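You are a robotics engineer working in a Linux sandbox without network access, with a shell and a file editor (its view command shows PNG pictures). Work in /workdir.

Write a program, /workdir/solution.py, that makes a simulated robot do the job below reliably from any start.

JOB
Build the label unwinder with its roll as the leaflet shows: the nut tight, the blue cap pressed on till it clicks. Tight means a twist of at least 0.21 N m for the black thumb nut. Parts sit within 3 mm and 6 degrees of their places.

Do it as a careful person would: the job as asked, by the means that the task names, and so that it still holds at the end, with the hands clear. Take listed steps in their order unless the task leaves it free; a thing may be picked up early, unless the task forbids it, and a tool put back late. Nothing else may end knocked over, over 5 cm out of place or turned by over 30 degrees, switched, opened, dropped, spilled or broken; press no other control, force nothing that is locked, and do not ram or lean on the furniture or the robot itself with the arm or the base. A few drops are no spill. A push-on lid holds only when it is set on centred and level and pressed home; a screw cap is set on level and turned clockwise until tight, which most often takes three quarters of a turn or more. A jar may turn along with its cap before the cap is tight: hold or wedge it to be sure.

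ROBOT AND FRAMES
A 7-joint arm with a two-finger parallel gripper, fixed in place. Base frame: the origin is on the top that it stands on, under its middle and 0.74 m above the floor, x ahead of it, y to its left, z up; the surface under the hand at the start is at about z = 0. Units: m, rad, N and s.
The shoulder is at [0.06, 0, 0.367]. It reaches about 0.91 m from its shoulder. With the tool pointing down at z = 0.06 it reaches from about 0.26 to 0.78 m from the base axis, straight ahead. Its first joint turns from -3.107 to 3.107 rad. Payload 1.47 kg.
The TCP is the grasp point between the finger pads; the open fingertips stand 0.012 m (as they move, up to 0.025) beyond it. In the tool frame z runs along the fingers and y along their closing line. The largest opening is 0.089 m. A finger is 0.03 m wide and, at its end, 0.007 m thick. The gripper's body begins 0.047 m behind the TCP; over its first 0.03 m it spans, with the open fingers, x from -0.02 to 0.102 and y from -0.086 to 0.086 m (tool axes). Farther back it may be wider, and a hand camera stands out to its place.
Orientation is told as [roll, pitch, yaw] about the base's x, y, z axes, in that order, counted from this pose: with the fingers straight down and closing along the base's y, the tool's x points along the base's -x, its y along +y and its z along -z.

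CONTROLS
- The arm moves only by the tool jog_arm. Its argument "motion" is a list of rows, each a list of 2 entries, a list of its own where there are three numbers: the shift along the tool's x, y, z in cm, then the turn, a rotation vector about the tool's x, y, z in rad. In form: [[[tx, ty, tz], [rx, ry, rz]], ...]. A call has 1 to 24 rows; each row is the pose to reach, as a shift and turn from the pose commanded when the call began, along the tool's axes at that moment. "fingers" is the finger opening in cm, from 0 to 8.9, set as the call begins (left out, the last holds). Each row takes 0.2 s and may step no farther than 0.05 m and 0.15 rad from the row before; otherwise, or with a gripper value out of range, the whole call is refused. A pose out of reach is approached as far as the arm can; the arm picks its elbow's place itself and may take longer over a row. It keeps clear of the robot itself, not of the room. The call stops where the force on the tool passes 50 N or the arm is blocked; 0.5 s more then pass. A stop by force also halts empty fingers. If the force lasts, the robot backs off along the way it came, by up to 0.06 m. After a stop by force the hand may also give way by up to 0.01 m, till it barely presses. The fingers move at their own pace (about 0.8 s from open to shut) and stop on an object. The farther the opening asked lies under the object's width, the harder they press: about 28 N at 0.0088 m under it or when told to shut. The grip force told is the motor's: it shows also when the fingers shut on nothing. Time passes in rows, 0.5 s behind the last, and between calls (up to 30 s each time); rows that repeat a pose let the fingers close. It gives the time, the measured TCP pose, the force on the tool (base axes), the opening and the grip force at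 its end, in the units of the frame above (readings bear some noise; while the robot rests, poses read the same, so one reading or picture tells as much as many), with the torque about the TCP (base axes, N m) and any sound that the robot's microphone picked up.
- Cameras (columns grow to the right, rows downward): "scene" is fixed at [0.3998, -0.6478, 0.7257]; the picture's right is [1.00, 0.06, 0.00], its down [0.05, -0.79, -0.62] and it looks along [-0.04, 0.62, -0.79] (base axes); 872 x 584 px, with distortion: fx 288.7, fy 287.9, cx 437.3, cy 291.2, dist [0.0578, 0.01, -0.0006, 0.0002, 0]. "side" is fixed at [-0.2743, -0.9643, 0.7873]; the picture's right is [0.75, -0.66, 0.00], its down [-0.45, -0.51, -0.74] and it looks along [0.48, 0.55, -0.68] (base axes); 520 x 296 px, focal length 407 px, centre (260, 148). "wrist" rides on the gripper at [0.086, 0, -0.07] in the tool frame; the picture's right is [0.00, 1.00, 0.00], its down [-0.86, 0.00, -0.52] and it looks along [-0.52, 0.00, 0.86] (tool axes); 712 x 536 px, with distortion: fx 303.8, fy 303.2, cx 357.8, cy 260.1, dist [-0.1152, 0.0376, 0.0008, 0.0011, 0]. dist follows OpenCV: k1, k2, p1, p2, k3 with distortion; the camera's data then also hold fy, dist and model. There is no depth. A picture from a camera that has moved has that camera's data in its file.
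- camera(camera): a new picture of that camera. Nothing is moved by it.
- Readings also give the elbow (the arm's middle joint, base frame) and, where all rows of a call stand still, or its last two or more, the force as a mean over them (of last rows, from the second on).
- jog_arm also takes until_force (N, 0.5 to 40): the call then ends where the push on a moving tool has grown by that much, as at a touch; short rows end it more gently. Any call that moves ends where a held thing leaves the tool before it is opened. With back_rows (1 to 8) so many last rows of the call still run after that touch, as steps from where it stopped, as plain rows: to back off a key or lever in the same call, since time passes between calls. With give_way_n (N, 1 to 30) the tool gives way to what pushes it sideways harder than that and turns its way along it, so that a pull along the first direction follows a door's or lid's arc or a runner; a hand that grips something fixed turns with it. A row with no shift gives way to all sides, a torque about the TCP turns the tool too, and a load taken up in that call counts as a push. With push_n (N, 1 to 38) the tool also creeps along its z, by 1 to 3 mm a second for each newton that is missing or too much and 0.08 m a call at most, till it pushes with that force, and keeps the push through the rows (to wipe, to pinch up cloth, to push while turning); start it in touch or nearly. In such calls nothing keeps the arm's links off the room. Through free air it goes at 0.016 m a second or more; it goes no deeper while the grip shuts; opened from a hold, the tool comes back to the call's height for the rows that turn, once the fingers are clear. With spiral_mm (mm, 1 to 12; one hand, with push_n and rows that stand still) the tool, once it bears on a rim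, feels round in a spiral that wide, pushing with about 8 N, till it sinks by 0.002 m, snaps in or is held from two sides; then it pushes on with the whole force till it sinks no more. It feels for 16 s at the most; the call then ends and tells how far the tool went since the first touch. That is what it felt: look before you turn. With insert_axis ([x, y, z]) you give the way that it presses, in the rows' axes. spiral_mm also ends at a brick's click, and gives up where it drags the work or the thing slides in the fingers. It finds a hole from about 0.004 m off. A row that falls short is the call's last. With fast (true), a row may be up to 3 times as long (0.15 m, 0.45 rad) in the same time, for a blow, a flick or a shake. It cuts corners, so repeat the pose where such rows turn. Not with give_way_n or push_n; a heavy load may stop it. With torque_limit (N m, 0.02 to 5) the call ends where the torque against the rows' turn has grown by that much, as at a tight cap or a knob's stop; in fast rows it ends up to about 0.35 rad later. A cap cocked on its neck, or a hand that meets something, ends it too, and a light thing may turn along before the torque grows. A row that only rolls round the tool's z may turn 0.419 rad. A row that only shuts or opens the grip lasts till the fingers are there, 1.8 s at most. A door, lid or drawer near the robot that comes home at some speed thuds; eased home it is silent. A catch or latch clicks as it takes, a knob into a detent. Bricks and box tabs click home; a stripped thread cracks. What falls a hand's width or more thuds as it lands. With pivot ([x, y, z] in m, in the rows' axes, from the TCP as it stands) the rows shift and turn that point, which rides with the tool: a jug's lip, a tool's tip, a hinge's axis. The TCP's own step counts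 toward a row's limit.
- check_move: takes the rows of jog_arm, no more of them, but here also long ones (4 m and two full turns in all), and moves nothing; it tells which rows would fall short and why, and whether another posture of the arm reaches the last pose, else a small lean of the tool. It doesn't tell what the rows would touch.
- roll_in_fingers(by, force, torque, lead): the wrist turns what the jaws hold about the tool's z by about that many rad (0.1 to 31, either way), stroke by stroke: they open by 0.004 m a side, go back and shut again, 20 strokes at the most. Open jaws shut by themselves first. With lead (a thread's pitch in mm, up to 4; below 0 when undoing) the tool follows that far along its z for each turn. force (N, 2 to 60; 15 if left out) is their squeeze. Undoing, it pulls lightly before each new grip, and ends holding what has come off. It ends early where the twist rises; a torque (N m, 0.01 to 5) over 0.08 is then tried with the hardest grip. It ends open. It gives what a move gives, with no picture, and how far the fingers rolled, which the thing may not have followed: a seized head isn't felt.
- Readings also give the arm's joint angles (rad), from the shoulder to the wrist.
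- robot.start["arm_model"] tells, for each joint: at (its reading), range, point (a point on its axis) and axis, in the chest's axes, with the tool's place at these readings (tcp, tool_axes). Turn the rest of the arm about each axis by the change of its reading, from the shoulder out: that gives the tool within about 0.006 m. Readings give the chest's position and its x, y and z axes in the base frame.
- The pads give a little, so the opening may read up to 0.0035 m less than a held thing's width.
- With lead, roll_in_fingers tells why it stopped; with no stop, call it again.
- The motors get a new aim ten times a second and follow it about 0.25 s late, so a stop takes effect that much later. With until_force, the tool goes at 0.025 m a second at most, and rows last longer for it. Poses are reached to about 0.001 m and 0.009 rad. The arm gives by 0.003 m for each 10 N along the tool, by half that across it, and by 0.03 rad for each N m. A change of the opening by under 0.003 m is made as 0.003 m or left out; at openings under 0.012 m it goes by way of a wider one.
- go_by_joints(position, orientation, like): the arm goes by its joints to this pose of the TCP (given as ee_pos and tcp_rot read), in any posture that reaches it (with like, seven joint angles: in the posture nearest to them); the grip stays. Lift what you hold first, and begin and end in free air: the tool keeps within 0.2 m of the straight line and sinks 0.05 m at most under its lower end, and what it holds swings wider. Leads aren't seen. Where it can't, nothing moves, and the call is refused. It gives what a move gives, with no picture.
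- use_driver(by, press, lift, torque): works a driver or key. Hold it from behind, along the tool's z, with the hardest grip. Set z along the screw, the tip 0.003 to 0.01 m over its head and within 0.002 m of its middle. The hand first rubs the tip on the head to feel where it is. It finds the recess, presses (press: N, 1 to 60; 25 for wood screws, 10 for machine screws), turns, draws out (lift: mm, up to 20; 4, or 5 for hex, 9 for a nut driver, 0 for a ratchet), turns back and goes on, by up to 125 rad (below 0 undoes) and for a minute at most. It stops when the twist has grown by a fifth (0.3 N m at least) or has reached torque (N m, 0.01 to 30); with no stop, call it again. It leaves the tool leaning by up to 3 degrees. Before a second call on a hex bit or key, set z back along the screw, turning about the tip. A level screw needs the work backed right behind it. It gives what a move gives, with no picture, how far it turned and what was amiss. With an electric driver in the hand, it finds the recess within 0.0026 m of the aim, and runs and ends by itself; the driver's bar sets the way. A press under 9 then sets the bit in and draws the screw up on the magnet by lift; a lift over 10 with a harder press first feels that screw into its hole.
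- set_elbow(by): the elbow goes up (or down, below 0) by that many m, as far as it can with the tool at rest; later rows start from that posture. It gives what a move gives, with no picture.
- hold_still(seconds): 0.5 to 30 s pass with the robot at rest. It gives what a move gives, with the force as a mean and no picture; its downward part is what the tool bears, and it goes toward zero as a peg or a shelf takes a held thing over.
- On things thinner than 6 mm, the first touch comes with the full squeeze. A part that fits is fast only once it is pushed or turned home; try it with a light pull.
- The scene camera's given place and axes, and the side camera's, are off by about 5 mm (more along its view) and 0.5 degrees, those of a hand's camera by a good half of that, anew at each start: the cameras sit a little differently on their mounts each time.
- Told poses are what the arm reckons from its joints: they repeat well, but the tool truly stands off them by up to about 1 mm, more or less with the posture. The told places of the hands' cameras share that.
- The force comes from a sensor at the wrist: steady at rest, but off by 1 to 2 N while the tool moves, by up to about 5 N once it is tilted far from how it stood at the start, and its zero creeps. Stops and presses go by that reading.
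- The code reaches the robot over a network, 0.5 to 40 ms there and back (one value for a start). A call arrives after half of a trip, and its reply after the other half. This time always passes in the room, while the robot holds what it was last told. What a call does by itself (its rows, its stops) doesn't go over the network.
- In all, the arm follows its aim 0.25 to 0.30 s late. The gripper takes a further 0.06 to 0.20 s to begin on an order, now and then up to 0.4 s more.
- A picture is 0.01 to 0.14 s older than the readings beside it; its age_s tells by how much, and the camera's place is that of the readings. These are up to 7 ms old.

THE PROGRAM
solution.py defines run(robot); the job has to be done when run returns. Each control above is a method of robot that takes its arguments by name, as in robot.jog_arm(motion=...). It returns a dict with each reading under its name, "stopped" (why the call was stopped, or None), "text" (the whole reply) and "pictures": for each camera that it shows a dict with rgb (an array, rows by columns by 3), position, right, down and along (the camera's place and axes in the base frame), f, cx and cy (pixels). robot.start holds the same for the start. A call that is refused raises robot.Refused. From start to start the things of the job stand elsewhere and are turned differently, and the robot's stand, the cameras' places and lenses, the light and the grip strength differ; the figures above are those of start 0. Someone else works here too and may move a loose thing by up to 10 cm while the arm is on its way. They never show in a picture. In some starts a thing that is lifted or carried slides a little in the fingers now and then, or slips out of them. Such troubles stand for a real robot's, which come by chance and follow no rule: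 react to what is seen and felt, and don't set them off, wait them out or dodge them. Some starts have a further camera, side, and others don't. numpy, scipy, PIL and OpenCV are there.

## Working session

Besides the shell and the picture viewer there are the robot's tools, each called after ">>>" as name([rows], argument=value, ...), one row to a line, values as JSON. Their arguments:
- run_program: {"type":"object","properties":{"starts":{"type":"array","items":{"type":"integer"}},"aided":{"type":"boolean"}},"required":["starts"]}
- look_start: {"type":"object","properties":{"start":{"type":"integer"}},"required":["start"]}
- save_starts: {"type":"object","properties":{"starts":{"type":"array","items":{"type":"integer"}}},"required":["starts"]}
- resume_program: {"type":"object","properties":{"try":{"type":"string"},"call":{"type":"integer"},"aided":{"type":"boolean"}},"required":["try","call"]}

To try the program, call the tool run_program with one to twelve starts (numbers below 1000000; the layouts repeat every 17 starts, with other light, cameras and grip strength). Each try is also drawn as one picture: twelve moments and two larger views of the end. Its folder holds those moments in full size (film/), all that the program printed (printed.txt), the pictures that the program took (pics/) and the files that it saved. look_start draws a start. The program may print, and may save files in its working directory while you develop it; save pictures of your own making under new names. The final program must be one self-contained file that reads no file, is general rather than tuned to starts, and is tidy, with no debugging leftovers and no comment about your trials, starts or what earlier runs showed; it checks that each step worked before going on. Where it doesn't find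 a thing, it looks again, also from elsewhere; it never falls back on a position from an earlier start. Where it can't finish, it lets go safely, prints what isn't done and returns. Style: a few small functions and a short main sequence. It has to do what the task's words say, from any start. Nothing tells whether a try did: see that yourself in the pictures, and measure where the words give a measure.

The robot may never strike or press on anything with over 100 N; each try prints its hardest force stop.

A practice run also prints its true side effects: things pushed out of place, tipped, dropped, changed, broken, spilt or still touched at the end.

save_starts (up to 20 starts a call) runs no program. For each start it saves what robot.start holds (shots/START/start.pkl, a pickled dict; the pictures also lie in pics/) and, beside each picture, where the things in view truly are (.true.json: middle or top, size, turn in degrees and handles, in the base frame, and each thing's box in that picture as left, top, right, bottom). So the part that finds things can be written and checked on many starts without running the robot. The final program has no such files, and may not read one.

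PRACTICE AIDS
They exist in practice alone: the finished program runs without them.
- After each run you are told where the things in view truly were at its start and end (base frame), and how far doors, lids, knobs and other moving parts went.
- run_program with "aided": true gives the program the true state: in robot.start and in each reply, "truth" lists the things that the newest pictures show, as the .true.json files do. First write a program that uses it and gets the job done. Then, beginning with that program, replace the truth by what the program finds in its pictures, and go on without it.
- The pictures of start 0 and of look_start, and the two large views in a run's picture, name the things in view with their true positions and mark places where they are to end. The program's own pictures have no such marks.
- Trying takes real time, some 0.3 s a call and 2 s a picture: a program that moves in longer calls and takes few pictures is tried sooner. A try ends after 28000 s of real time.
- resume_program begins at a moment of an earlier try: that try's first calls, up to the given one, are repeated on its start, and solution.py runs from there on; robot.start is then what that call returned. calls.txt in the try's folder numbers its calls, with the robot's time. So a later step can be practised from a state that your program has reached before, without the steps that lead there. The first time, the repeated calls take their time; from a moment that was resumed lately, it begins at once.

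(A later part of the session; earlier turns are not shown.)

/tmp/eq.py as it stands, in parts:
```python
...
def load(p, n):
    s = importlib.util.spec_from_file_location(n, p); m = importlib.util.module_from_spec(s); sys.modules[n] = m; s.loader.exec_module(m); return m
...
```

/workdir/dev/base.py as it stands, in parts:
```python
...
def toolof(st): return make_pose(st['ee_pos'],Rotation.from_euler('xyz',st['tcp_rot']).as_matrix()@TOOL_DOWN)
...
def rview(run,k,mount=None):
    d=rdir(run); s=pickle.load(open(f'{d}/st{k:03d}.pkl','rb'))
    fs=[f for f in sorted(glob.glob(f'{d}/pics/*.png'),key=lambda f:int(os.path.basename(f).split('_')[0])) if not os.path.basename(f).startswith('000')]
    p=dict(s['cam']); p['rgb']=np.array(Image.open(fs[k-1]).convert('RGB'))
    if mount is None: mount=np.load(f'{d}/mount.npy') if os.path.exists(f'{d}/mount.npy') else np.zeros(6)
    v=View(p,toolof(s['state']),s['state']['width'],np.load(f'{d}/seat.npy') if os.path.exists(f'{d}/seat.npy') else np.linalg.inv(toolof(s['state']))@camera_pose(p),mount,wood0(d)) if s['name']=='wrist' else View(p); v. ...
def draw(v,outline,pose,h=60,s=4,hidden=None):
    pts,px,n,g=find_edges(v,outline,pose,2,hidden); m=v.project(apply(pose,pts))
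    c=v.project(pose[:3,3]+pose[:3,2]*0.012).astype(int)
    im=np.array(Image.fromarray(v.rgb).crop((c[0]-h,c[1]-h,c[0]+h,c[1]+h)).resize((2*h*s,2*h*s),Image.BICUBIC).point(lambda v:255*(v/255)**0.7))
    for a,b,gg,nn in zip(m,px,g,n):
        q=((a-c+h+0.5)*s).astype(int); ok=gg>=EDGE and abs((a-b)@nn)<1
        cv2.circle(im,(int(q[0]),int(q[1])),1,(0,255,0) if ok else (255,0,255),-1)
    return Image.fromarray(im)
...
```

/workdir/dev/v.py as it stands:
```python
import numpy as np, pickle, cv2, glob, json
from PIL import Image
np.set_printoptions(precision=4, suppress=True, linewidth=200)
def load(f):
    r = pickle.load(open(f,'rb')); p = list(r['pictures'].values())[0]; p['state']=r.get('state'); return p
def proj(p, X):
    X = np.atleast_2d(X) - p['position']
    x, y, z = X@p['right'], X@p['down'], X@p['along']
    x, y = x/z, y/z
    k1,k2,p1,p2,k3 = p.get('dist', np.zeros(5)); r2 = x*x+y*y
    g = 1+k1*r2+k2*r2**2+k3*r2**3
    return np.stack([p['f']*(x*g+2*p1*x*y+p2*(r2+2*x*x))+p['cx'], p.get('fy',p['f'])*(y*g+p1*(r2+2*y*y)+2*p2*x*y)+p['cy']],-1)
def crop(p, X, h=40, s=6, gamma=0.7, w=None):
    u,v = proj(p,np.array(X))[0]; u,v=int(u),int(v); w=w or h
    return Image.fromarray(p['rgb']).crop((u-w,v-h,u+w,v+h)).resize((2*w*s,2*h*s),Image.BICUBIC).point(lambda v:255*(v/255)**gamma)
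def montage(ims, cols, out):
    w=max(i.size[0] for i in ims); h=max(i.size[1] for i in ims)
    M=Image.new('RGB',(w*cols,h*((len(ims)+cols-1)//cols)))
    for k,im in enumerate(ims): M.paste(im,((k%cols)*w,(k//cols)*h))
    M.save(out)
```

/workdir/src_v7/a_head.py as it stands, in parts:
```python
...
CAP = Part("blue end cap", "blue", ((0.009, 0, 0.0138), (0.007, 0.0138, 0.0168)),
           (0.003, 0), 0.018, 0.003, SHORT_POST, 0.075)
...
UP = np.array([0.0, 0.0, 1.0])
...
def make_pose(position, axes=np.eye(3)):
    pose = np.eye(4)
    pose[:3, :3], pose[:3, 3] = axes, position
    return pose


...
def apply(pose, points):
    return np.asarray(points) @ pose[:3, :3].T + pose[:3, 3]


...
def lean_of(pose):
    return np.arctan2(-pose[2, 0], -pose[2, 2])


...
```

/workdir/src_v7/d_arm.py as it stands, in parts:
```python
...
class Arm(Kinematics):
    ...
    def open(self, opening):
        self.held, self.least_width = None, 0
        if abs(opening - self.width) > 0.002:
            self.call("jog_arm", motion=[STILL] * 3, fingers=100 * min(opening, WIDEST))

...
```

>>> run_program(starts=[1019,1003,1005,1008,1012,1016], aided=true)

```text
start 1019: the program ran to its end; ended at 978 s after 478 calls; force stops 0; side effects: none; picture: runs/035_start1019/film.png
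truly, at the start (base frame, m): unwinder base middle [0.187, -0.487, 0.055], turned -38.0 degrees; green bush middle [0.178, -0.262, 0.006], turned -120.0 degrees; grey platter middle [0.419, -0.252, 0.014], turned -73.0 degrees; narrow label roll middle [0.185, -0.697, 0.02], turned -116.0 degrees; orange flange middle [0.372, -0.38, 0.013], turned 15.0 degrees; red brake ring middle [0.424, -0.489, 0.005], turned 9.0 degrees; guide spool middle [0.218, -0.774, 0.026], turned 154.0 degrees; black thumb nut middle [0.353, -0.5, 0.015], turned -28.0 degrees; blue end cap middle [0.352, -0.648, 0.009], turned -151.0 degrees; purple bottle middle [0.34, -0.09, 0.044], turned 85.0 degrees; green bottle middle [0.27, -0.16, 0.044], turned 35.0 degrees; pink bottle middle [0.34, -0.02, 0.044], turned 60.0 degrees; orange bottle middle [0.27, -0.09, 0.044], turned 10.0 degrees; purple bottle middle [0.27, -0.02, 0.044], turned -15.0 degrees; pink bottle middle [0.2, -0.16, 0.044], turned -40.0 degrees; green bottle middle [0.2, -0.09, 0.044], turned -65.0 degrees
truly, at the end (base frame, m): unwinder base middle [0.187, -0.487, 0.055], turned -38.0 degrees; green bush middle [0.159, -0.465, 0.02], turned -178.0 degrees; grey platter middle [0.16, -0.465, 0.04], turned -136.0 degrees; narrow label roll middle [0.16, -0.466, 0.05], turned -166.0 degrees; orange flange middle [0.16, -0.465, 0.075], turned -69.0 degrees; red brake ring middle [0.159, -0.465, 0.093], turned -25.0 degrees; guide spool middle [0.246, -0.534, 0.048], turned 5.0 degrees; black thumb nut middle [0.16, -0.465, 0.112], turned -132.0 degrees; blue end cap middle [0.317, -0.402, 0.009], turned -60.0 degrees; unwinder leaflet middle [0.604, -0.464, 0.133], turned -89.0 degrees; green bottle middle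 [0.27, -0.16, 0.044], turned 35.0 degrees; pink bottle middle [0.2, -0.16, 0.044], turned -40.0 degrees; purple bottle middle [0.34, -0.09, 0.044], turned 85.0 degrees
Trouble with the red brake ring: it does not go on to its post.
DROP black thumb nut lean 0.00 at [0.1962, -0.5312, 0.0572]
Trouble with the black thumb nut: dropped.
The nut bears a twist of 0.26 N m.
DROP blue end cap lean 0.00 at [0.1852, -0.5445, 0.0681]
Trouble with the blue end cap: dropped.
Trouble with the blue end cap: it has swung in the fingers.
Trouble with the blue end cap: it has missed its post.
Trouble with the blue end cap: it has missed its post.
Trouble with the blue end cap: it has missed its post.
Trouble with the blue end cap: it has swung in the fingers.
Stopped: the blue end cap could not be put on. Not done: blue end cap

start 1003: the program ran to its end; ended at 566 s after 262 calls; force stops 0; side effects: none; picture: runs/035_start1003/film.png
truly, at the start (base frame, m): unwinder base middle [0.26, -0.45, 0.055], turned -90.0 degrees; green bush middle [0.429, -0.527, 0.006], turned -171.0 degrees; grey platter middle [0.256, -0.213, 0.014], turned 70.0 degrees; narrow label roll middle [0.354, -0.608, 0.02], turned -88.0 degrees; orange flange middle [0.094, -0.392, 0.013], turned -77.0 degrees; red brake ring middle [0.448, -0.694, 0.005], turned 156.0 degrees; guide spool middle [0.158, -0.675, 0.026], turned -83.0 degrees; black thumb nut middle [0.402, -0.367, 0.015], turned 85.0 degrees; blue end cap middle [0.404, -0.422, 0.009], turned 110.0 degrees
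truly, at the end (base frame, m): unwinder base middle [0.26, -0.45, 0.055], turned -90.0 degrees; green bush middle [0.26, -0.415, 0.02], turned -31.0 degrees; grey platter middle [0.26, -0.415, 0.04], turned 105.0 degrees; narrow label roll middle [0.26, -0.415, 0.05], turned -36.0 degrees; orange flange middle [0.261, -0.415, 0.075], turned -4.0 degrees; red brake ring middle [0.26, -0.415, 0.093], turned -71.0 degrees; guide spool middle [0.26, -0.525, 0.048], turned -2.0 degrees; black thumb nut middle [0.26, -0.415, 0.112], turned -172.0 degrees; blue end cap middle [0.26, -0.525, 0.084], turned 22.0 degrees; unwinder leaflet middle [0.582, -0.374, 0.133], turned -88.0 degrees
DROP black thumb nut lean 0.00 at [0.2175, -0.4974, 0.0723]
Trouble with the black thumb nut: dropped.
The nut bears a twist of 0.30 N m.
DROP blue end cap lean 0.00 at [0.2141, -0.5319, 0.0716]
Trouble with the blue end cap: dropped.
The cap has clicked.
The unwinder is built.

start 1005: the program ran to its end; ended at 571 s after 247 calls; force stops 0; side effects: none; picture: runs/035_start1005/film.png
truly, at the start (base frame, m): unwinder base middle [0.482, 0.081, 0.055], turned 35.0 degrees; green bush middle [0.583, 0.269, 0.006], turned 126.0 degrees; grey platter middle [0.682, 0.156, 0.014], turned -119.0 degrees; narrow label roll middle [0.328, -0.02, 0.02], turned 45.0 degrees; orange flange middle [0.547, -0.061, 0.013], turned 131.0 degrees; red brake ring middle [0.299, 0.221, 0.005], turned 10.0 degrees; guide spool middle [0.376, -0.093, 0.026], turned -97.0 degrees; black thumb nut middle [0.415, -0.179, 0.015], turned -167.0 degrees; blue end cap middle [0.353, 0.132, 0.009], turned 178.0 degrees; unwinder leaflet middle [0.701, -0.134, 0.133], turned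 -135.0 degrees
truly, at the end (base frame, m): unwinder base middle [0.482, 0.081, 0.055], turned 35.0 degrees; green bush middle [0.454, 0.061, 0.02], turned 62.0 degrees; grey platter middle [0.454, 0.061, 0.04], turned -175.0 degrees; narrow label roll middle [0.454, 0.061, 0.05], turned 7.0 degrees; orange flange middle [0.454, 0.061, 0.075], turned -25.0 degrees; red brake ring middle [0.453, 0.061, 0.093], turned -77.0 degrees; guide spool middle [0.543, 0.124, 0.048], turned -134.0 degrees; black thumb nut middle [0.453, 0.061, 0.112], turned 178.0 degrees; blue end cap middle [0.543, 0.124, 0.084], turned -32.0 degrees; unwinder leaflet middle [0.701, -0.134, 0.133], turned -135.0 degrees; green bottle middle [0.714, 0.332, 0.044], turned -10.0 degrees; pink bottle middle [0.665, 0.382, 0.044], turned -85.0 degrees; orange bottle middle [0.764, 0.382, 0.044], turned -35.0 degrees; purple bottle middle [0.813, 0.332, 0.044], turned 40.0 degrees; green bottle middle [0.714, 0.431, 0.044], turned -110.0 degrees
DROP black thumb nut lean 0.00 at [0.5167, 0.1387, 0.0733]
Trouble with the black thumb nut: dropped.
The nut bears a twist of 0.33 N m.
DROP blue end cap lean 0.00 at [0.5435, 0.0701, 0.0654]
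Trouble with the blue end cap: dropped.
The cap has clicked.
The unwinder is built.

start 1008: the program ran to its end; ended at 640 s after 275 calls; force stops 0; side effects: none; picture: runs/035_start1008/film.png
truly, at the start (base frame, m): unwinder base middle [0.281, -0.386, 0.055], turned 92.0 degrees; green bush middle [0.255, -0.186, 0.006], turned -84.0 degrees; grey platter middle [0.404, -0.186, 0.014], turned -115.0 degrees; narrow label roll middle [0.41, -0.533, 0.02], turned -167.0 degrees; orange flange middle [0.415, -0.406, 0.013], turned -175.0 degrees; red brake ring middle [0.219, -0.236, 0.005], turned 22.0 degrees; guide spool middle [0.279, -0.58, 0.026], turned -117.0 degrees; black thumb nut middle [0.394, -0.314, 0.015], turned -179.0 degrees; blue end cap middle [0.212, -0.744, 0.009], turned 88.0 degrees
truly, at the end (base frame, m): unwinder base middle [0.279, -0.386, 0.055], turned 91.0 degrees; green bush middle [0.28, -0.421, 0.02], turned -59.0 degrees; grey platter middle [0.28, -0.421, 0.04], turned -47.0 degrees; narrow label roll middle [0.28, -0.421, 0.05], turned -36.0 degrees; orange flange middle [0.279, -0.42, 0.075], turned -105.0 degrees; red brake ring middle [0.28, -0.421, 0.093], turned 93.0 degrees; guide spool middle [0.278, -0.311, 0.048], turned -50.0 degrees; black thumb nut middle [0.28, -0.421, 0.112], turned 159.0 degrees; blue end cap middle [0.278, -0.311, 0.084], turned -111.0 degrees; green bottle middle [0.27, -0.06, 0.044], turned 35.0 degrees; pink bottle middle [0.2, -0.06, 0.044], turned -40.0 degrees; unwinder leaflet middle [0.593, -0.392, 0.133], turned -89.0 degrees; orange bottle middle [0.27, 0.01, 0.044], turned 10.0 degrees; purple bottle middle [0.34, 0.01, 0.044], turned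 85.0 degrees; green bottle middle [0.2, 0.01, 0.044], turned -65.0 degrees
Trouble with the red brake ring: it does not go on to its post.
DROP black thumb nut lean 0.00 at [0.2805, -0.3366, 0.0666]
Trouble with the black thumb nut: dropped.
The nut bears a twist of 0.32 N m.
DROP blue end cap lean 0.00 at [0.2346, -0.3176, 0.0502]
Trouble with the blue end cap: dropped.
The cap has clicked.
The unwinder is built.

start 1012: the program ran to its end; ended at 748 s after 352 calls; force stops 0; side effects: none; picture: runs/035_start1012/film.png
truly, at the start (base frame, m): unwinder base middle [0.275, -0.46, 0.055], turned -78.0 degrees; green bush middle [0.394, -0.364, 0.006], turned -94.0 degrees; grey platter middle [0.327, -0.271, 0.014], turned -98.0 degrees; narrow label roll middle [0.269, -0.699, 0.02], turned 92.0 degrees; orange flange middle [0.121, -0.436, 0.013], turned -85.0 degrees; red brake ring middle [0.084, -0.359, 0.005], turned 175.0 degrees; guide spool middle [0.372, -0.695, 0.026], turned -140.0 degrees; black thumb nut middle [0.405, -0.456, 0.015], turned 28.0 degrees; blue end cap middle [0.151, -0.598, 0.009], turned -121.0 degrees; purple bottle middle [0.34, -0.04, 0.044], turned 85.0 degrees; green bottle middle [0.27, -0.11, 0.044], turned 35.0 degrees; orange bottle middle [0.27, -0.04, 0.044], turned 10.0 degrees; pink bottle middle [0.34, 0.03, 0.044], turned 60.0 degrees; pink bottle middle [0.2, -0.11, 0.044], turned -40.0 degrees; unwinder leaflet middle [0.593, -0.435, 0.133], turned -85.0 degrees; purple bottle middle [0.27, 0.03, 0.044], turned -15.0 degrees
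truly, at the end (base frame, m): unwinder base middle [0.275, -0.46, 0.055], turned -78.0 degrees; green bush middle [0.268, -0.426, 0.02], turned -25.0 degrees; grey platter middle [0.267, -0.426, 0.04], turned -48.0 degrees; narrow label roll middle [0.267, -0.426, 0.05], turned 119.0 degrees; orange flange middle [0.267, -0.426, 0.075], turned 2.0 degrees; red brake ring middle [0.267, -0.426, 0.093], turned -96.0 degrees; guide spool middle [0.291, -0.533, 0.048], turned -159.0 degrees; black thumb nut middle [0.268, -0.426, 0.112], turned -161.0 degrees; blue end cap middle [0.291, -0.533, 0.084], turned -4.0 degrees; unwinder leaflet middle [0.593, -0.435, 0.133], turned -85.0 degrees
DROP black thumb nut lean 0.00 at [0.2481, -0.5563, 0.0568]
Trouble with the black thumb nut: dropped.
The nut bears a twist of 0.31 N m.
DROP blue end cap lean 0.00 at [0.2324, -0.4778, 0.05]
Trouble with the blue end cap: dropped.
Trouble with the blue end cap: the hand was stopped on its way.
Trouble with the blue end cap: the hand was stopped on its way.
Trouble with the blue end cap: the hand was stopped on its way.
The cap has clicked.
The unwinder is built.

start 1016: the program ran to its end; ended at 925 s after 454 calls; force stops 0; side effects: none; picture: runs/035_start1016/film.png
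truly, at the start (base frame, m): unwinder base middle [0.489, 0.102, 0.055], turned -134.0 degrees; green bush middle [0.351, 0.116, 0.006], turned 19.0 degrees; grey platter middle [0.706, 0.158, 0.014], turned 75.0 degrees; narrow label roll middle [0.237, 0.18, 0.02], turned -77.0 degrees; orange flange middle [0.592, -0.004, 0.013], turned 176.0 degrees; red brake ring middle [0.256, 0.021, 0.005], turned 153.0 degrees; guide spool middle [0.443, 0.207, 0.026], turned 124.0 degrees; black thumb nut middle [0.407, -0.113, 0.015], turned -165.0 degrees; blue end cap middle [0.356, 0.011, 0.009], turned 138.0 degrees
truly, at the end (base frame, m): unwinder base middle [0.489, 0.102, 0.055], turned -133.0 degrees; green bush middle [0.513, 0.127, 0.02], turned -3.0 degrees; grey platter middle [0.514, 0.127, 0.04], turned 88.0 degrees; narrow label roll middle [0.514, 0.127, 0.05], turned -158.0 degrees; orange flange middle [0.513, 0.128, 0.075], turned 106.0 degrees; red brake ring middle [0.513, 0.128, 0.093], turned 98.0 degrees; guide spool middle [0.438, 0.047, 0.048], turned -17.0 degrees; black thumb nut middle [0.513, 0.127, 0.112], turned -171.0 degrees; blue end cap middle [0.438, 0.047, 0.084], turned -156.0 degrees; unwinder leaflet middle [0.696, -0.152, 0.133], turned -137.0 degrees
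DROP black thumb nut lean 0.00 at [0.4697, 0.0201, 0.0629]
Trouble with the black thumb nut: dropped.
The nut bears a twist of 0.37 N m.
DROP blue end cap lean -1.00 at [0.4837, 0.0194, 0.0625]
Trouble with the blue end cap: dropped.
Trouble with the blue end cap: it cannot be taken upright.
The cap has clicked.
The unwinder is built.
```

```bash
cd /workdir; n=$(grep -n "DROP blue" runs/035_start1019/log.txt | cut -d: -f1); c=$(head -$n runs/035_start1019/log.txt | grep -o "^  #[0-9]*" | tail -1 | tr -d ' #'); echo $c; W=250 ./lg 035_start1019 $c | grep -v "go_by\| pic \|spot_" | awk '/^ fit/{k++; last=$0; next} {if(k){print "  ("k"x)" last; k=0}; print}' | sed -E 's/ g=[0-9.]+//; s/ t=[0-9.]+//' | cut -c1-210 | head -120
```

```text
282
 #282 hold_ {seconds: 1} p=[0.1852,-0.5445,0.0681] r=[0.0,0.0,2.745] F=[0.0,0.2,0.3] w=0.0291 
DROP blue end cap lean 0.00 at [0.1852,-0.5445,0.0681]
Trouble with the blue end cap: dropped.
 #283 {m: 3,fingers: 4.71} p=[0.1852,-0.5445,0.0681] r=[0.0,0.0,2.745] F=[0.0,0.3,0.3] w=0.0472 
 #284 {m: 6} p=[0.1849,-0.5435,0.1997] r=[0.0,0.0,2.745] F=[0.1,0.3,-0.1] w=0.0472 
 #285 {m: 3,fingers: 8.9} p=[0.185,-0.5444,0.1998] r=[0.0,0.0,2.745] F=[0.0,0.2,0.1] w=0.0883 
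  (3x) fit blue end cap [ 244.1 -533.9 82. ] yaw -38.0 d=[-0.9 -0.4 -3. ] q=0.29 
 find_on_post blue end cap None 
  (36x) fit blue end cap [ 184.6 -544.4 14. ] tilt 1.3 yaw 4.0 d=[ 0.4 -1. -0.2] q=0.93 
 measure_anyhow blue end cap [ 184.7 -544.2 14. ] yaw 0.0 Q=0.93 truth [([0.185,-0.544,0.023],0,168.0)] mid [ 0.1847 -0.5442 0.0224] 
 #293 {m: 3,fingers: 3.5999} p=[0.1844,-0.5451,0.1994] r=[0.0,-0.002,2.395] F=[-0.1,0.2,0.1] w=0.0355 
  (2x) fit blue end cap [ 184.4 -544.1 14. ] yaw 0.0 d=[-0.3 0.1 0. ] q=0.77 
 #295 {m: 4} p=[0.1844,-0.5443,0.1247] r=[0.0,-0.002,2.395] F=[-0.1,0.4,0.1] w=0.0355 
 #296 {m: 9,until_force: 8} p=[0.1844,-0.5442,0.082] r=[0.0,-0.002,2.395] F=[0.1,0.4,0.1] w=0.0355 
  (2x) fit blue end cap [ 184.7 -543.9 14. ] yaw 0.0 d=[0.3 0.2 0. ] q=0.98 
 #298 {m: 9,until_force: 8} p=[0.1845,-0.5444,0.0425] r=[0.0,-0.002,2.395] F=[0.0,0.3,0.2] w=0.0355 
 #299 {m: 4,fingers: 0.7999} p=[0.1845,-0.5444,0.0424] r=[0.0,-0.002,2.395] F=[0.2,0.4,0.2] w=0.0176 
 #300 {m: 3,until_force: 7} p=[0.1845,-0.5444,0.0539] r=[0.0,-0.002,2.395] F=[0.0,0.3,-0.1] w=0.0176 
 #301 {m: 6} p=[0.1843,-0.5433,0.1999] r=[0.0,-0.002,2.395] F=[0.1,0.0,-0.1] w=0.0176 
 #303 {m: 2} p=[0.2448,-0.5339,0.1553] r=[0.0,0.0,1.007] F=[0.0,0.1,0.4] w=0.0176 
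 #304 {m: 5,until_force: 8} p=[0.2449,-0.5342,0.1349] r=[0.0,-0.002,1.007] F=[0.2,0.3,0.1] w=0.0176 
  (11x) fit blue end cap [ 244.4 -535.1 109.9] tilt 17.6 yaw -78.1 d=[ 0.6 0.9 -1.8] q=1.00 
Trouble with the blue end cap: it has swung in the fingers.
 #306 {m: 3,until_force: 7} p=[0.2449,-0.534,0.1475] r=[0.0,0.0,1.009] F=[0.0,0.1,0.1] w=0.0176 
 #307 {m: 3} p=[0.2446,-0.5342,0.1995] r=[0.0,-0.002,1.007] F=[0.2,0.3,-0.2] w=0.0176 
  (1x) fit blue end cap [ 244.2 -535. 174.4] tilt 17.3 yaw -78.2 d=[ 0.1 0.1 -0.1] q=1.00 
 #310 {m: 4} p=[0.3073,-0.3916,0.125] r=[0.002,0.089,2.133] F=[-0.1,0.3,0.0] w=0.0176 
 #311 {m: 15,until_force: 8} p=[0.3093,-0.3945,0.0532] r=[0.002,0.089,2.133] F=[-0.1,0.2,0.1] w=0.0176 
 #312 {m: 14,until_force: 4} p=[0.3095,-0.3954,0.0286] r=[0.002,0.087,2.133] F=[-0.7,1.2,3.0] w=0.0176 
 #313 {m: 3,fingers: 3.56} p=[0.3095,-0.3954,0.0274] r=[0.002,0.087,2.133] F=[0.0,0.3,0.1] w=0.036 
 #314 {m: 7} p=[0.305,-0.3889,0.2] r=[0.002,0.089,2.133] F=[0.3,0.0,-0.6] w=0.036 
 #315 {m: 3,fingers: 5.3999} p=[0.3052,-0.389,0.1999] r=[0.002,0.089,2.133] F=[0.1,0.3,0.0] w=0.0541 
 #316 {m: 3,fingers: 8.9} p=[0.3052,-0.389,0.1999] r=[0.002,0.089,2.133] F=[0.0,0.4,-0.1] w=0.0888 
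  (3x) fit blue end cap [ 244.5 -531.5 87.2] yaw -38.0 d=[-0.5 2. 2.2] q=0.22 
 find_on_post blue end cap None 
  (36x) fit blue end cap [ 310.3 -397. 0.1] tilt 0.2 yaw 5.7 d=[0. 0. 0.1] q=0.95 
 measure_anyhow blue end cap [ 310.3 -396.9 0. ] yaw 0.0 Q=0.90 truth [([0.31,-0.397,0.009],0,152.0)] mid [ 0.3103 -0.3969 0.0084] 
 #324 {m: 3,fingers: 3.5999} p=[0.3098,-0.3972,0.1994] r=[-0.003,0.002,2.134] F=[0.0,0.4,-0.1] w=0.0365 
  (4x) fit blue end cap [ 309.8 -396.3 0. ] yaw 0.0 d=[0.5 1.6 0. ] q=0.61 
 #326 {m: 4} p=[0.3096,-0.3967,0.125] r=[-0.002,-0.002,2.133] F=[0.1,0.2,0.0] w=0.0365 
 #327 {m: 12,until_force: 8} p=[0.3099,-0.3966,0.0682] r=[-0.002,-0.002,2.133] F=[0.1,0.2,0.2] w=0.0365 
  (4x) fit blue end cap [ 310.3 -396.6 0. ] yaw 0.0 d=[ 1.5 -2.3 0. ] q=0.97 
 #329 {m: 9,until_force: 8} p=[0.3103,-0.397,0.0278] r=[-0.002,-0.002,2.133] F=[0.2,0.1,0.2] w=0.0365 
 #330 {m: 4,fingers: 0.7999} p=[0.3103,-0.397,0.0278] r=[-0.002,-0.002,2.133] F=[0.3,0.3,0.2] w=0.0176 
 #331 {m: 3,until_force: 7} p=[0.3102,-0.3971,0.0402] r=[-0.002,0.0,2.133] F=[0.2,0.5,-0.1] w=0.0176 
 #332 {m: 7} p=[0.31,-0.3971,0.1998] r=[-0.002,0.0,2.133] F=[0.0,0.3,-0.1] w=0.0176 
 #334 {m: 2} p=[0.2444,-0.5342,0.1547] r=[-0.003,0.0,1.007] F=[0.1,0.4,0.1] w=0.0176 
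 #335 {m: 5,until_force: 8} p=[0.2444,-0.5339,0.1344] r=[-0.002,0.0,1.007] F=[0.1,0.3,-0.1] w=0.0176 
  (2x) fit base [ 185.9 -487.6 0. ] yaw -38.2 d=[ 0. -0.3 0. ] q=0.82 
 #337 {m: 1} p=[0.244,-0.5355,0.1259] r=[-0.003,0.0,1.007] F=[0.2,0.3,0.1] w=0.0176 
 #338 {m: 12,until_force: 6} p=[0.2442,-0.5365,0.1126] r=[-0.005,-0.002,1.007] F=[0.2,2.2,5.3] w=0.0176 
 #339 {m: 3,push_n: 25,spiral_mm: 4} p=[0.2408,-0.5413,0.1001] r=[-0.004,0.024,1.007] F=[-0.3,0.5,1.6] w=0.0176 stopped in row 3: it sank and bears again,or is held from two sides; the commanded pose i [the too
 #340 {m: 3,push_n: 35,spiral_mm: 4} p=[0.2355,-0.5425,0.0992] r=[-0.007,0.023,0.961] F=[-4.2,3.0,9.6] w=0.0176 [the tool went since the first touch: [-0.0053,-0.001,-0.0005]]
Trouble with the blue end cap: it has missed its post.
 #341 {m: 2,until_force: 7} p=[0.2377,-0.5406,0.1063] r=[-0.005,0.023,0.962] F=[0.1,0.4,-0.1] w=0.0176 
 #342 {m: 1,until_force: 7} p=[0.2352,-0.5423,0.1103] r=[-0.005,0.023,0.962] F=[0.2,0.3,-0.2] w=0.0176 
 #343 {m: 4} p=[0.2359,-0.5408,0.1989] r=[-0.004,0.022,0.963] F=[0.0,0.4,-0.3] w=0.0176 
  (18x) fit blue end cap [ 238.4 -537.6 182.4] tilt 39.4 yaw -60.7 d=[0.5 0.6 2.4] q=0.88 
 #347 {m: 4} p=[0.3546,-0.3986,0.1247] r=[-0.004,0.707,0.033] F=[0.0,-0.4,1.5] w=0.0176 
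 #348 {m: 15,until_force: 8} p=[0.3293,-0.4002,0.0559] r=[-0.002,0.707,0.033] F=[-0.1,-0.3,1.6] w=0.0176 
 #349 {m: 14,until_force: 4} p=[0.3197,-0.4001,0.0292] r=[-0.002,0.707,0.033] F=[-0.2,-0.3,1.7] w=0.0176 
 #350 {m: 3,fingers: 3.56} p=[0.3197,-0.4001,0.0293] r=[-0.002,0.707,0.033] F=[-0.2,-0.2,1.8] w=0.0355 
 #351 {m: 8} p=[0.3819,-0.3978,0.1996] r=[-0.002,0.707,0.033] F=[0.0,-0.4,1.5] w=0.0355 
 #352 {m: 3,fingers: 5.35} p=[0.3831,-0.3981,0.1997] r=[-0.002,0.707,0.033] F=[-0.1,-0.4,1.6] w=0.0536 
 #353 {m: 3,fingers: 8.9} p=[0.3831,-0.3981,0.1996] r=[-0.002,0.707,0.033] F=[-0.2,-0.5,1.6] w=0.0888 
  (36x) fit blue end cap [ 316. -396.7 -0.1] tilt 1.5 yaw 7.3 d=[ 0. -0. 0.1] q=0.94 
 measure_anyhow blue end cap [ 316. -396.9 0. ] yaw 0.0 Q=0.89 truth [([0.316,-0.397,0.009],0,26.0)] mid [ 0.316 -0.3969 0.0084] 
 #363 {m: 3,fingers: 3.5999} p=[0.3159,-0.3975,0.1999] r=[-0.002,0.001,2.147] F=[0.4,0.3,0.2] w=0.0365 
  (4x) fit blue end cap [ 314.7 -394.2 0. ] yaw 0.0 d=[-0.3 0.7 0. ] q=0.67 
 #365 {m: 4} p=[0.3155,-0.3968,0.1246] r=[-0.002,0.0,2.147] F=[0.3,0.0,0.1] w=0.0365 
 #366 {m: 12,until_force: 8} p=[0.3154,-0.3968,0.0677] r=[-0.002,0.001,2.147] F=[0.2,0.5,-0.2] w=0.0365 
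  (4x) fit blue end cap [ 316.3 -397.2 0. ] yaw 0.0 d=[ 1.5 -0. 0. ] q=1.00 
 #368 {m: 9,until_force: 8} p=[0.3159,-0.3973,0.0278] r=[-0.002,0.0,2.147] F=[0.2,0.3,0.2] w=0.0365 
 #369 {m: 4,fingers: 0.7999} p=[0.3159,-0.3972,0.0278] r=[-0.002,0.0,2.147] F=[0.2,0.3,0.2] w=0.0179 
 #370 {m: 2,until_force: 7} p=[0.3159,-0.3973,0.0399] r=[-0.002,0.001,2.147] F=[0.2,0.1,-0.1] w=0.0179 
 #371 {m: 7} p=[0.3156,-0.3976,0.1996] r=[-0.002,0.0,2.147] F=[0.1,0.4,-0.2] w=0.0179 
 #373 {m: 2} p=[0.2456,-0.5341,0.1553] r=[-0.003,0.002,1.004] F=[0.2,0.5,0.0] w=0.0179 
 #374 {m: 5,until_force: 8} p=[0.2448,-0.5341,0.1355] r=[-0.003,0.002,1.004] F=[0.2,0.3,0.2] w=0.0179 
  (2x) fit base [ 186.3 -487.6 0. ] yaw -38.1 d=[ 0.4 -0. 0. ] q=0.82 
 #376 {m: 1} p=[0.2446,-0.5357,0.1263] r=[-0.003,0.002,1.004] F=[0.1,0.3,0.0] w=0.0179 
 #377 {m: 12,until_force: 6} p=[0.245,-0.536,0.1127] r=[-0.003,0.002,1.004] F=[0.0,0.6,1.0] w=0.0179 stopped in row 12: the force on the tool changed by as much as was asked; the commanded po 
 #378 {m: 3,push_n: 25,spiral_mm: 4} p=[0.2414,-0.5406,0.0994] r=[0.007,-0.019,1.007] F=[0.2,0.4,1.8] w=0.0176 stopped in row 3: it sank and bears again,or is held from two sides; the commanded pose i [the tool
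 #379 {m: 3,push_n: 35,spiral_mm: 4} p=[0.233,-0.5471,0.099] r=[-0.003,-0.014,1.016] F=[2.6,-1.5,5.8] w=0.0176 [the tool went since the first touch: [-0.0084,-0.0057,-0.0002]]
Trouble with the blue end cap: it has missed its post.
 #380 {m: 3,until_force: 7} p=[0.2301,-0.5449,0.1005] r=[0.009,-0.017,1.014] F=[-0.5,-0.8,-0.3] w=0.0176 stopped in row 3: the force on the tool changed by as much as was asked; the commanded pos 
 #381 {m: 24,until_force: 4} p=[0.231,-0.5449,0.0994] r=[0.005,-0.016,1.016] F=[0.5,-0.3,0.8] w=0.0176 stopped in row 3: the force on the tool changed by as much as was asked; the commanded pos 
 #382 {m: 3,fingers: 3.56} p=[0.2309,-0.5447,0.0993] r=[0.005,-0.018,1.014] F=[0.0,0.5,0.1] w=0.0355 
 #383 {m: 5} p=[0.2306,-0.545,0.1986] r=[0.005,-0.018,1.014] F=[0.1,0.3,-0.1] w=0.0355 
 #384 {m: 3,fingers: 8.9} p=[0.2307,-0.5449,0.1985] r=[0.005,-0.018,1.014] F=[0.2,0.4,-0.1] w=0.0888 
  (3x) fit blue end cap [ 245.4 -533.7 82.4] yaw -38.1 d=[ 0.1 0.2 -2.6] q=0.28 
 find_on_post blue end cap None 
  (36x) fit blue end cap [ 179.7 -577.9 0.7] tilt 3.9 yaw 3.4 d=[ 0.3 -0.1 0. ] q=0.76 
 measure_anyhow blue end cap [ 178.9 -577.8 0. ] yaw 0.0 Q=0.79 truth [([0.178,-0.577,0.009],87,-125.0)] mid [ 0.1789 -0.5778 0.0084] 
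 #393 {m: 3,fingers: 3.5999} p=[0.1887,-0.5664,0.1998] r=[0.001,0.199,0.874] F=[-0.1,0.5,0.0] w=0.036 
  (4x) fit blue end cap [ 178.5 -577.5 0. ] yaw -0.0 d=[ 0.6 -1.7 0. ] q=0.88 
 #395 {m: 4} p=[0.1831,-0.572,0.1245] r=[0.001,0.199,0.874] F=[-0.1,0.2,0.7] w=0.036 
 #396 {m: 11,until_force: 8} p=[0.1796,-0.5757,0.0703] r=[0.001,0.199,0.874] F=[-0.3,0.5,0.2] w=0.036 
  (4x) fit blue end cap [ 178. -577.5 0. ] yaw -0.0 d=[-2.5 -2. 0. ] q=0.77 
 #398 {m: 9,until_force: 8} p=[0.1765,-0.5797,0.0305] r=[0.001,0.199,0.874] F=[0.4,0.1,0.4] w=0.036 
 #399 {m: 4,fingers: 0.7999} p=[0.1766,-0.5792,0.0299] r=[0.001,0.199,0.874] F=[-0.1,0.4,0.3] w=0.0173 
 #400 {m: 2,until_force: 7} p=[0.1774,-0.5791,0.0418] r=[0.001,0.199,0.874] F=[-0.2,0.4,0.2] w=0.0173 
 #401 {m: 7} p=[0.1869,-0.5666,0.1996] r=[0.003,0.199,0.874] F=[-0.3,0.4,0.4] w=0.0173 
  (30x) fit blue end cap [ 191.4 -561.3 182.4] tilt 11.9 yaw -0.6 d=[-0.1 -0.4 -1.1] q=0.12 
 #404 {m: 4} p=[0.312,-0.3973,0.1242] r=[0.001,0.139,2.133] F=[-0.1,0.6,0.0] w=0.0173 
 #405 {m: 14,until_force: 8} p=[0.3142,-0.401,0.0542] r=[0.0,0.139,2.133] F=[0.1,0.5,-0.3] w=0.0173 
 #406 {m: 14,until_force: 4} p=[0.3148,-0.4025,0.0293] r=[0.0,0.139,2.133] F=[-0.1,0.6,0.2] w=0.0173 stopped in row 14: the force on the tool changed by as much as was asked; the commanded po 
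 #407 {m: 3,fingers: 3.53} p=[0.3148,-0.4025,0.0293] r=[0.0,0.139,2.133] F=[-0.2,0.7,0.0] w=0.0355 
 #408 {m: 7} p=[0.3085,-0.3928,0.1997] r=[0.001,0.141,2.133] F=[-0.3,0.7,-0.1] w=0.0355 
 #409 {m: 2} p=[0.3129,-0.3995,0.2003] r=[-0.003,0.0,2.138] F=[-0.1,0.2,0.4] w=0.0355 
  (4x) fit blue end cap [ 313.3 -397.4 0. ] yaw 0.0 d=[-1.4 -0.3 0. ] q=0.86 
 #411 {m: 4} p=[0.3135,-0.3976,0.1251] r=[-0.003,-0.002,2.138] F=[0.0,0.3,0.0] w=0.0355 
 #412 {m: 12,until_force: 8} p=[0.3136,-0.3977,0.0682] r=[-0.003,-0.002,2.138] F=[0.0,0.5,0.1] w=0.0355 
  (4x) fit blue end cap [ 313.2 -398.1 0. ] yaw 0.0 d=[ 0.9 -2.7 0. ] q=0.71 
 #414 {m: 9,until_force: 8} p=[0.3136,-0.3987,0.0281] r=[-0.003,-0.002,2.138] F=[0.2,0.4,0.2] w=0.0355 
 #415 {m: 4,fingers: 0.7999} p=[0.3136,-0.3987,0.0281] r=[-0.003,-0.002,2.138] F=[0.2,0.5,0.2] w=0.0173 
 #416 {m: 2,until_force: 7} p=[0.3133,-0.3985,0.0408] r=[-0.003,-0.002,2.138] F=[0.1,0.4,-0.2] w=0.0173 
 #417 {m: 7} p=[0.3134,-0.3984,0.201] r=[-0.003,0.0,2.136] F=[0.1,0.4,0.1] w=0.0173 
 #419 {m: 2} p=[0.2448,-0.5343,0.1545] r=[-0.004,-0.002,1.005] F=[0.0,0.8,0.2] w=0.0168 
 #420 {m: 5,until_force: 8} p=[0.2446,-0.5348,0.1342] r=[-0.004,-0.002,1.005] F=[0.1,0.5,0.1] w=0.0168 
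  (31x) fit base [ 186.3 -487.4 0. ] yaw -38.0 d=[-0. 0.3 0. ] q=0.81 
```

```bash
cd /workdir; grep -n " pic \|Trouble\|DROP" runs/035_start1019/log.txt | awk '/DROP blue/{f=1} f' | head -60 | awk '{printf "%s ", $0}' | sed -E 's/[0-9]+: +//g; s/ wrist//g'; echo; cat > /tmp/r7.py <<'EOF'
exec(open('dev/base.py').read())
np.set_printoptions(precision=2,suppress=True,linewidth=200)
for run in sorted(glob.glob('runs/035_*')):
    run=os.path.basename(run)
    for f in sorted(glob.glob(f'runs/{run}/st*.pkl')):
        s=pickle.load(open(f,'rb')); st=s['state']
        if s['name']!='wrist' or not 0.016<st['width']<0.019: continue
        t=[t for t in s['truth'] or [] if 'cap' in t['name']]
        if t:
            T=toolof(st); print(run,os.path.basename(f),'tool z',st['ee_pos'][2],'cap in tool',1000*apply(np.linalg.inv(T),t[0]['centre']),'tilt',t[0]['tilt'],'lean',round(np.degrees(lean_of(T))))
EOF
python3 /tmp/r7.py
```

```text
534:DROP blue end cap lean 0.00 at [0.1852, -0.5445, 0.0681] 535:Trouble with the blue end cap: dropped. #287 pic 53 #289 pic 54 #291 pic 55 #294 pic 56 #297 pic 57 #305 pic 58 619:Trouble with the blue end cap: it has swung in the fingers. #308 pic 59 #318 pic 60 #320 pic 61 #322 pic 62 #325 pic 63 #328 pic 64 #336 pic 65 713:Trouble with the blue end cap: it has missed its post. #344 pic 66 #356 pic 67 #358 pic 68 #361 pic 69 #364 pic 70 #367 pic 71 #375 pic 72 824:Trouble with the blue end cap: it has missed its post. #386 pic 73 #388 pic 74 #390 pic 75 #394 pic 76 #397 pic 77 #402 pic 78 #410 pic 79 #413 pic 80 #421 pic 81 996:Trouble with the blue end cap: it has missed its post. #427 pic 82 #441 pic 83 #443 pic 84 #445 pic 85 #448 pic 86 #451 pic 87 #459 pic 88 1147:Trouble with the blue end cap: it has swung in the fingers. #462 pic 89 
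035_start1003 st051.pkl tool z 0.1347 cap in tool [ 0.05  0.64 19.7 ] tilt 0 lean 0
035_start1005 st048.pkl tool z 0.1356 cap in tool [ 0.32  0.03 19.6 ] tilt 0 lean 0
035_start1008 st045.pkl tool z 0.2 cap in tool [-8.96 -0.37 22.28] tilt 0 lean -20
035_start1008 st053.pkl tool z 0.1345 cap in tool [ 0.65 -0.1  19.5 ] tilt 0 lean 0
035_start1012 st069.pkl tool z 0.1998 cap in tool [ 8.34 -0.21 22.57] tilt 1 lean 29
035_start1012 st072.pkl tool z 0.1347 cap in tool [-0.28 -0.55 19.7 ] tilt 0 lean 0
035_start1016 st056.pkl tool z 0.1999 cap in tool [-11.41   0.09  23.2 ] tilt 89 lean 6
035_start1016 st063.pkl tool z 0.2004 cap in tool [11.67  0.79 16.29] tilt 88 lean 6
035_start1016 st078.pkl tool z 0.1992 cap in tool [10.27 -0.62 20.92] tilt 180 lean 32
035_start1016 st087.pkl tool z 0.1997 cap in tool [ 0.25 -0.03 17.73] tilt 87 lean -2
035_start1016 st096.pkl tool z 0.1352 cap in tool [ 0.3   0.16 19.2 ] tilt 1 lean 0
035_start1019 st050.pkl tool z 0.2003 cap in tool [-6.12 -0.03 21.51] tilt 0 lean -11
035_start1019 st058.pkl tool z 0.1349 cap in tool [-0.18  0.02 19.9 ] tilt 0 lean 0
035_start1019 st059.pkl tool z 0.1995 cap in tool [-0.34 -0.23 19.5 ] tilt 0 lean 0
035_start1019 st065.pkl tool z 0.1344 cap in tool [-0.24 -0.52 19.4 ] tilt 0 lean 0
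035_start1019 st066.pkl tool z 0.1989 cap in tool [-2.37  0.17 11.85] tilt 55 lean -1
035_start1019 st072.pkl tool z 0.1355 cap in tool [-0.23 -0.06 19.5 ] tilt 0 lean 0
035_start1019 st078.pkl tool z 0.1996 cap in tool [-7.35 -0.   19.53] tilt 90 lean -11
035_start1019 st081.pkl tool z 0.1342 cap in tool [-0.01 -0.37 19.2 ] tilt 90 lean 0
035_start1019 st082.pkl tool z 0.1992 cap in tool [-1.01  0.65 16.2 ] tilt 89 lean 0
035_start1019 st088.pkl tool z 0.1339 cap in tool [-0.84 -0.23 18.9 ] tilt 90 lean 0
035_start1019 st089.pkl tool z 0.1998 cap in tool [-1.07 -0.21 18.8 ] tilt 90 lean 0
```

```bash
cd /workdir; cat > /tmp/r8.py <<'EOF'
exec(open('dev/base.py').read())
ims=[]
for run,k in (('035_start1019',58),('035_start1019',65),('035_start1019',66),('035_start1019',81),('035_start1003',51),('035_start1005',48),('035_start1008',53),('035_start1012',72),('035_start1019',73),('035_start1019',74),('035_start1019',76),('035_start1019',77)):
    v=rview(run,k); t=[t for t in v.truth if 'cap' in t['name']][0]
    P=make_pose(np.array(t['centre'])-CAP.height/2*UP)
    ims.append(draw(v,partial(part_outline,CAP),P,56,4))
montage(ims,4,'/tmp/r8.png')
EOF
python3 /tmp/r8.py; grep -n -A13 "#305 pic" runs/035_start1019/log.txt | cut -c1-150;  grep -n -A3 "#336 pic\|#375 pic" runs/035_start1019/log.txt | cut -c1-150
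```

```text
607:  #305 pic 58 wrist
608- fit_outline blue end cap [ 245.5 -533.3  105.4] tilt 0.2 yaw -79.5 d=[ 0.6  0.7 -1.1] q=0.78 (0.0s)
609- fit_outline blue end cap [ 245.7 -533.1  105.1] tilt 0.1 yaw -79.5 d=[0.7 0.9 2.6] q=0.83 (0.0s)
610- fit_outline blue end cap [ 244.7 -533.6   99.1] tilt 0.0 yaw -79.5 d=[-0.3  0.5  0.6] q=0.21 (0.0s)
611- fit_outline blue end cap [ 245.5 -532.5   95.7] tilt 0.1 yaw -79.5 d=[0.5 1.6 1.2] q=0.26 (0.0s)
612- fit_outline blue end cap [ 245.5 -533.5  105.6] tilt 0.2 yaw -79.5 d=[ 0.5  0.6 -5.9] q=0.78 (0.0s)
613- fit_outline blue end cap [ 244.6 -534.8  121.5] tilt 0.0 yaw -79.5 d=[-0.4 -0.8  5. ] q=0.31 (0.0s)
614- fit_outline blue end cap [ 244.2 -535.2  105.1] tilt 18.8 yaw -77.9 d=[ 0.4  0.7 -1.6] q=0.79 (0.0s)
615- fit_outline blue end cap [ 242.5 -537.1  108.6] tilt 1.4 yaw -79.5 d=[-1.3 -1.1  5.9] q=0.42 (0.0s)
616- fit_outline blue end cap [ 243.9 -536.5   97.3] tilt 40.5 yaw -71.7 d=[ 0.1 -0.6 -1.4] q=0.32 (0.0s)
617- fit_outline blue end cap [ 243.9 -535.6   94.1] tilt 41.2 yaw -71.4 d=[ 0.1  0.3 -0.6] q=0.26 (0.0s)
618- fit_outline blue end cap [ 244.4 -535.1  109.9] tilt 17.6 yaw -78.1 d=[ 0.6  0.9 -1.8] q=1.00 (0.0s)
619-Trouble with the blue end cap: it has swung in the fingers.
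620-  #306 jog_a {'motion': 3, 'until_force': 7} t=654.1 p=[0.2449, -0.534, 0.1475] r=[0.0, 0.0, 1.009] F=[0.0, 0.1, 0.1] Tz=-0.01 w=0.0176 g=16.3 q=[
706:  #336 pic 65 wrist
707- fit_outline blue end cap [ 245.4 -532.7  105. ] tilt 0.0 yaw -64.5 d=[ 0.8  1.  -1.6] q=0.82 (0.0s)
708- fit_outline base [ 185.9 -487.6    0. ] tilt 0.0 yaw -38.2 d=[ 0.  -0.3  0. ] q=0.82 (0.1s)
709-  #337 jog_a {'motion': 1} t=707.2 p=[0.244, -0.5355, 0.1259] r=[-0.003, 0.0, 1.007] F=[0.2, 0.3, 0.1] Tz=0.01 w=0.0176 g=16.7 q=[-0.   0.9]  
--
817:  #375 pic 72 wrist
818- fit_outline blue end cap [ 245.6 -533.1  106.4] tilt 0.1 yaw -65.5 d=[ 0.9  1.2 -1.3] q=0.83 (0.0s)
819- fit_outline base [ 186.3 -487.6    0. ] tilt 0.0 yaw -38.1 d=[ 0.4 -0.   0. ] q=0.82 (0.1s)
820-  #376 jog_a {'motion': 1} t=791.5 p=[0.2446, -0.5357, 0.1263] r=[-0.003, 0.002, 1.004] F=[0.1, 0.3, 0.0] Tz=0.0 w=0.0179 g=17.7 q=[-0.   0.9]  
```

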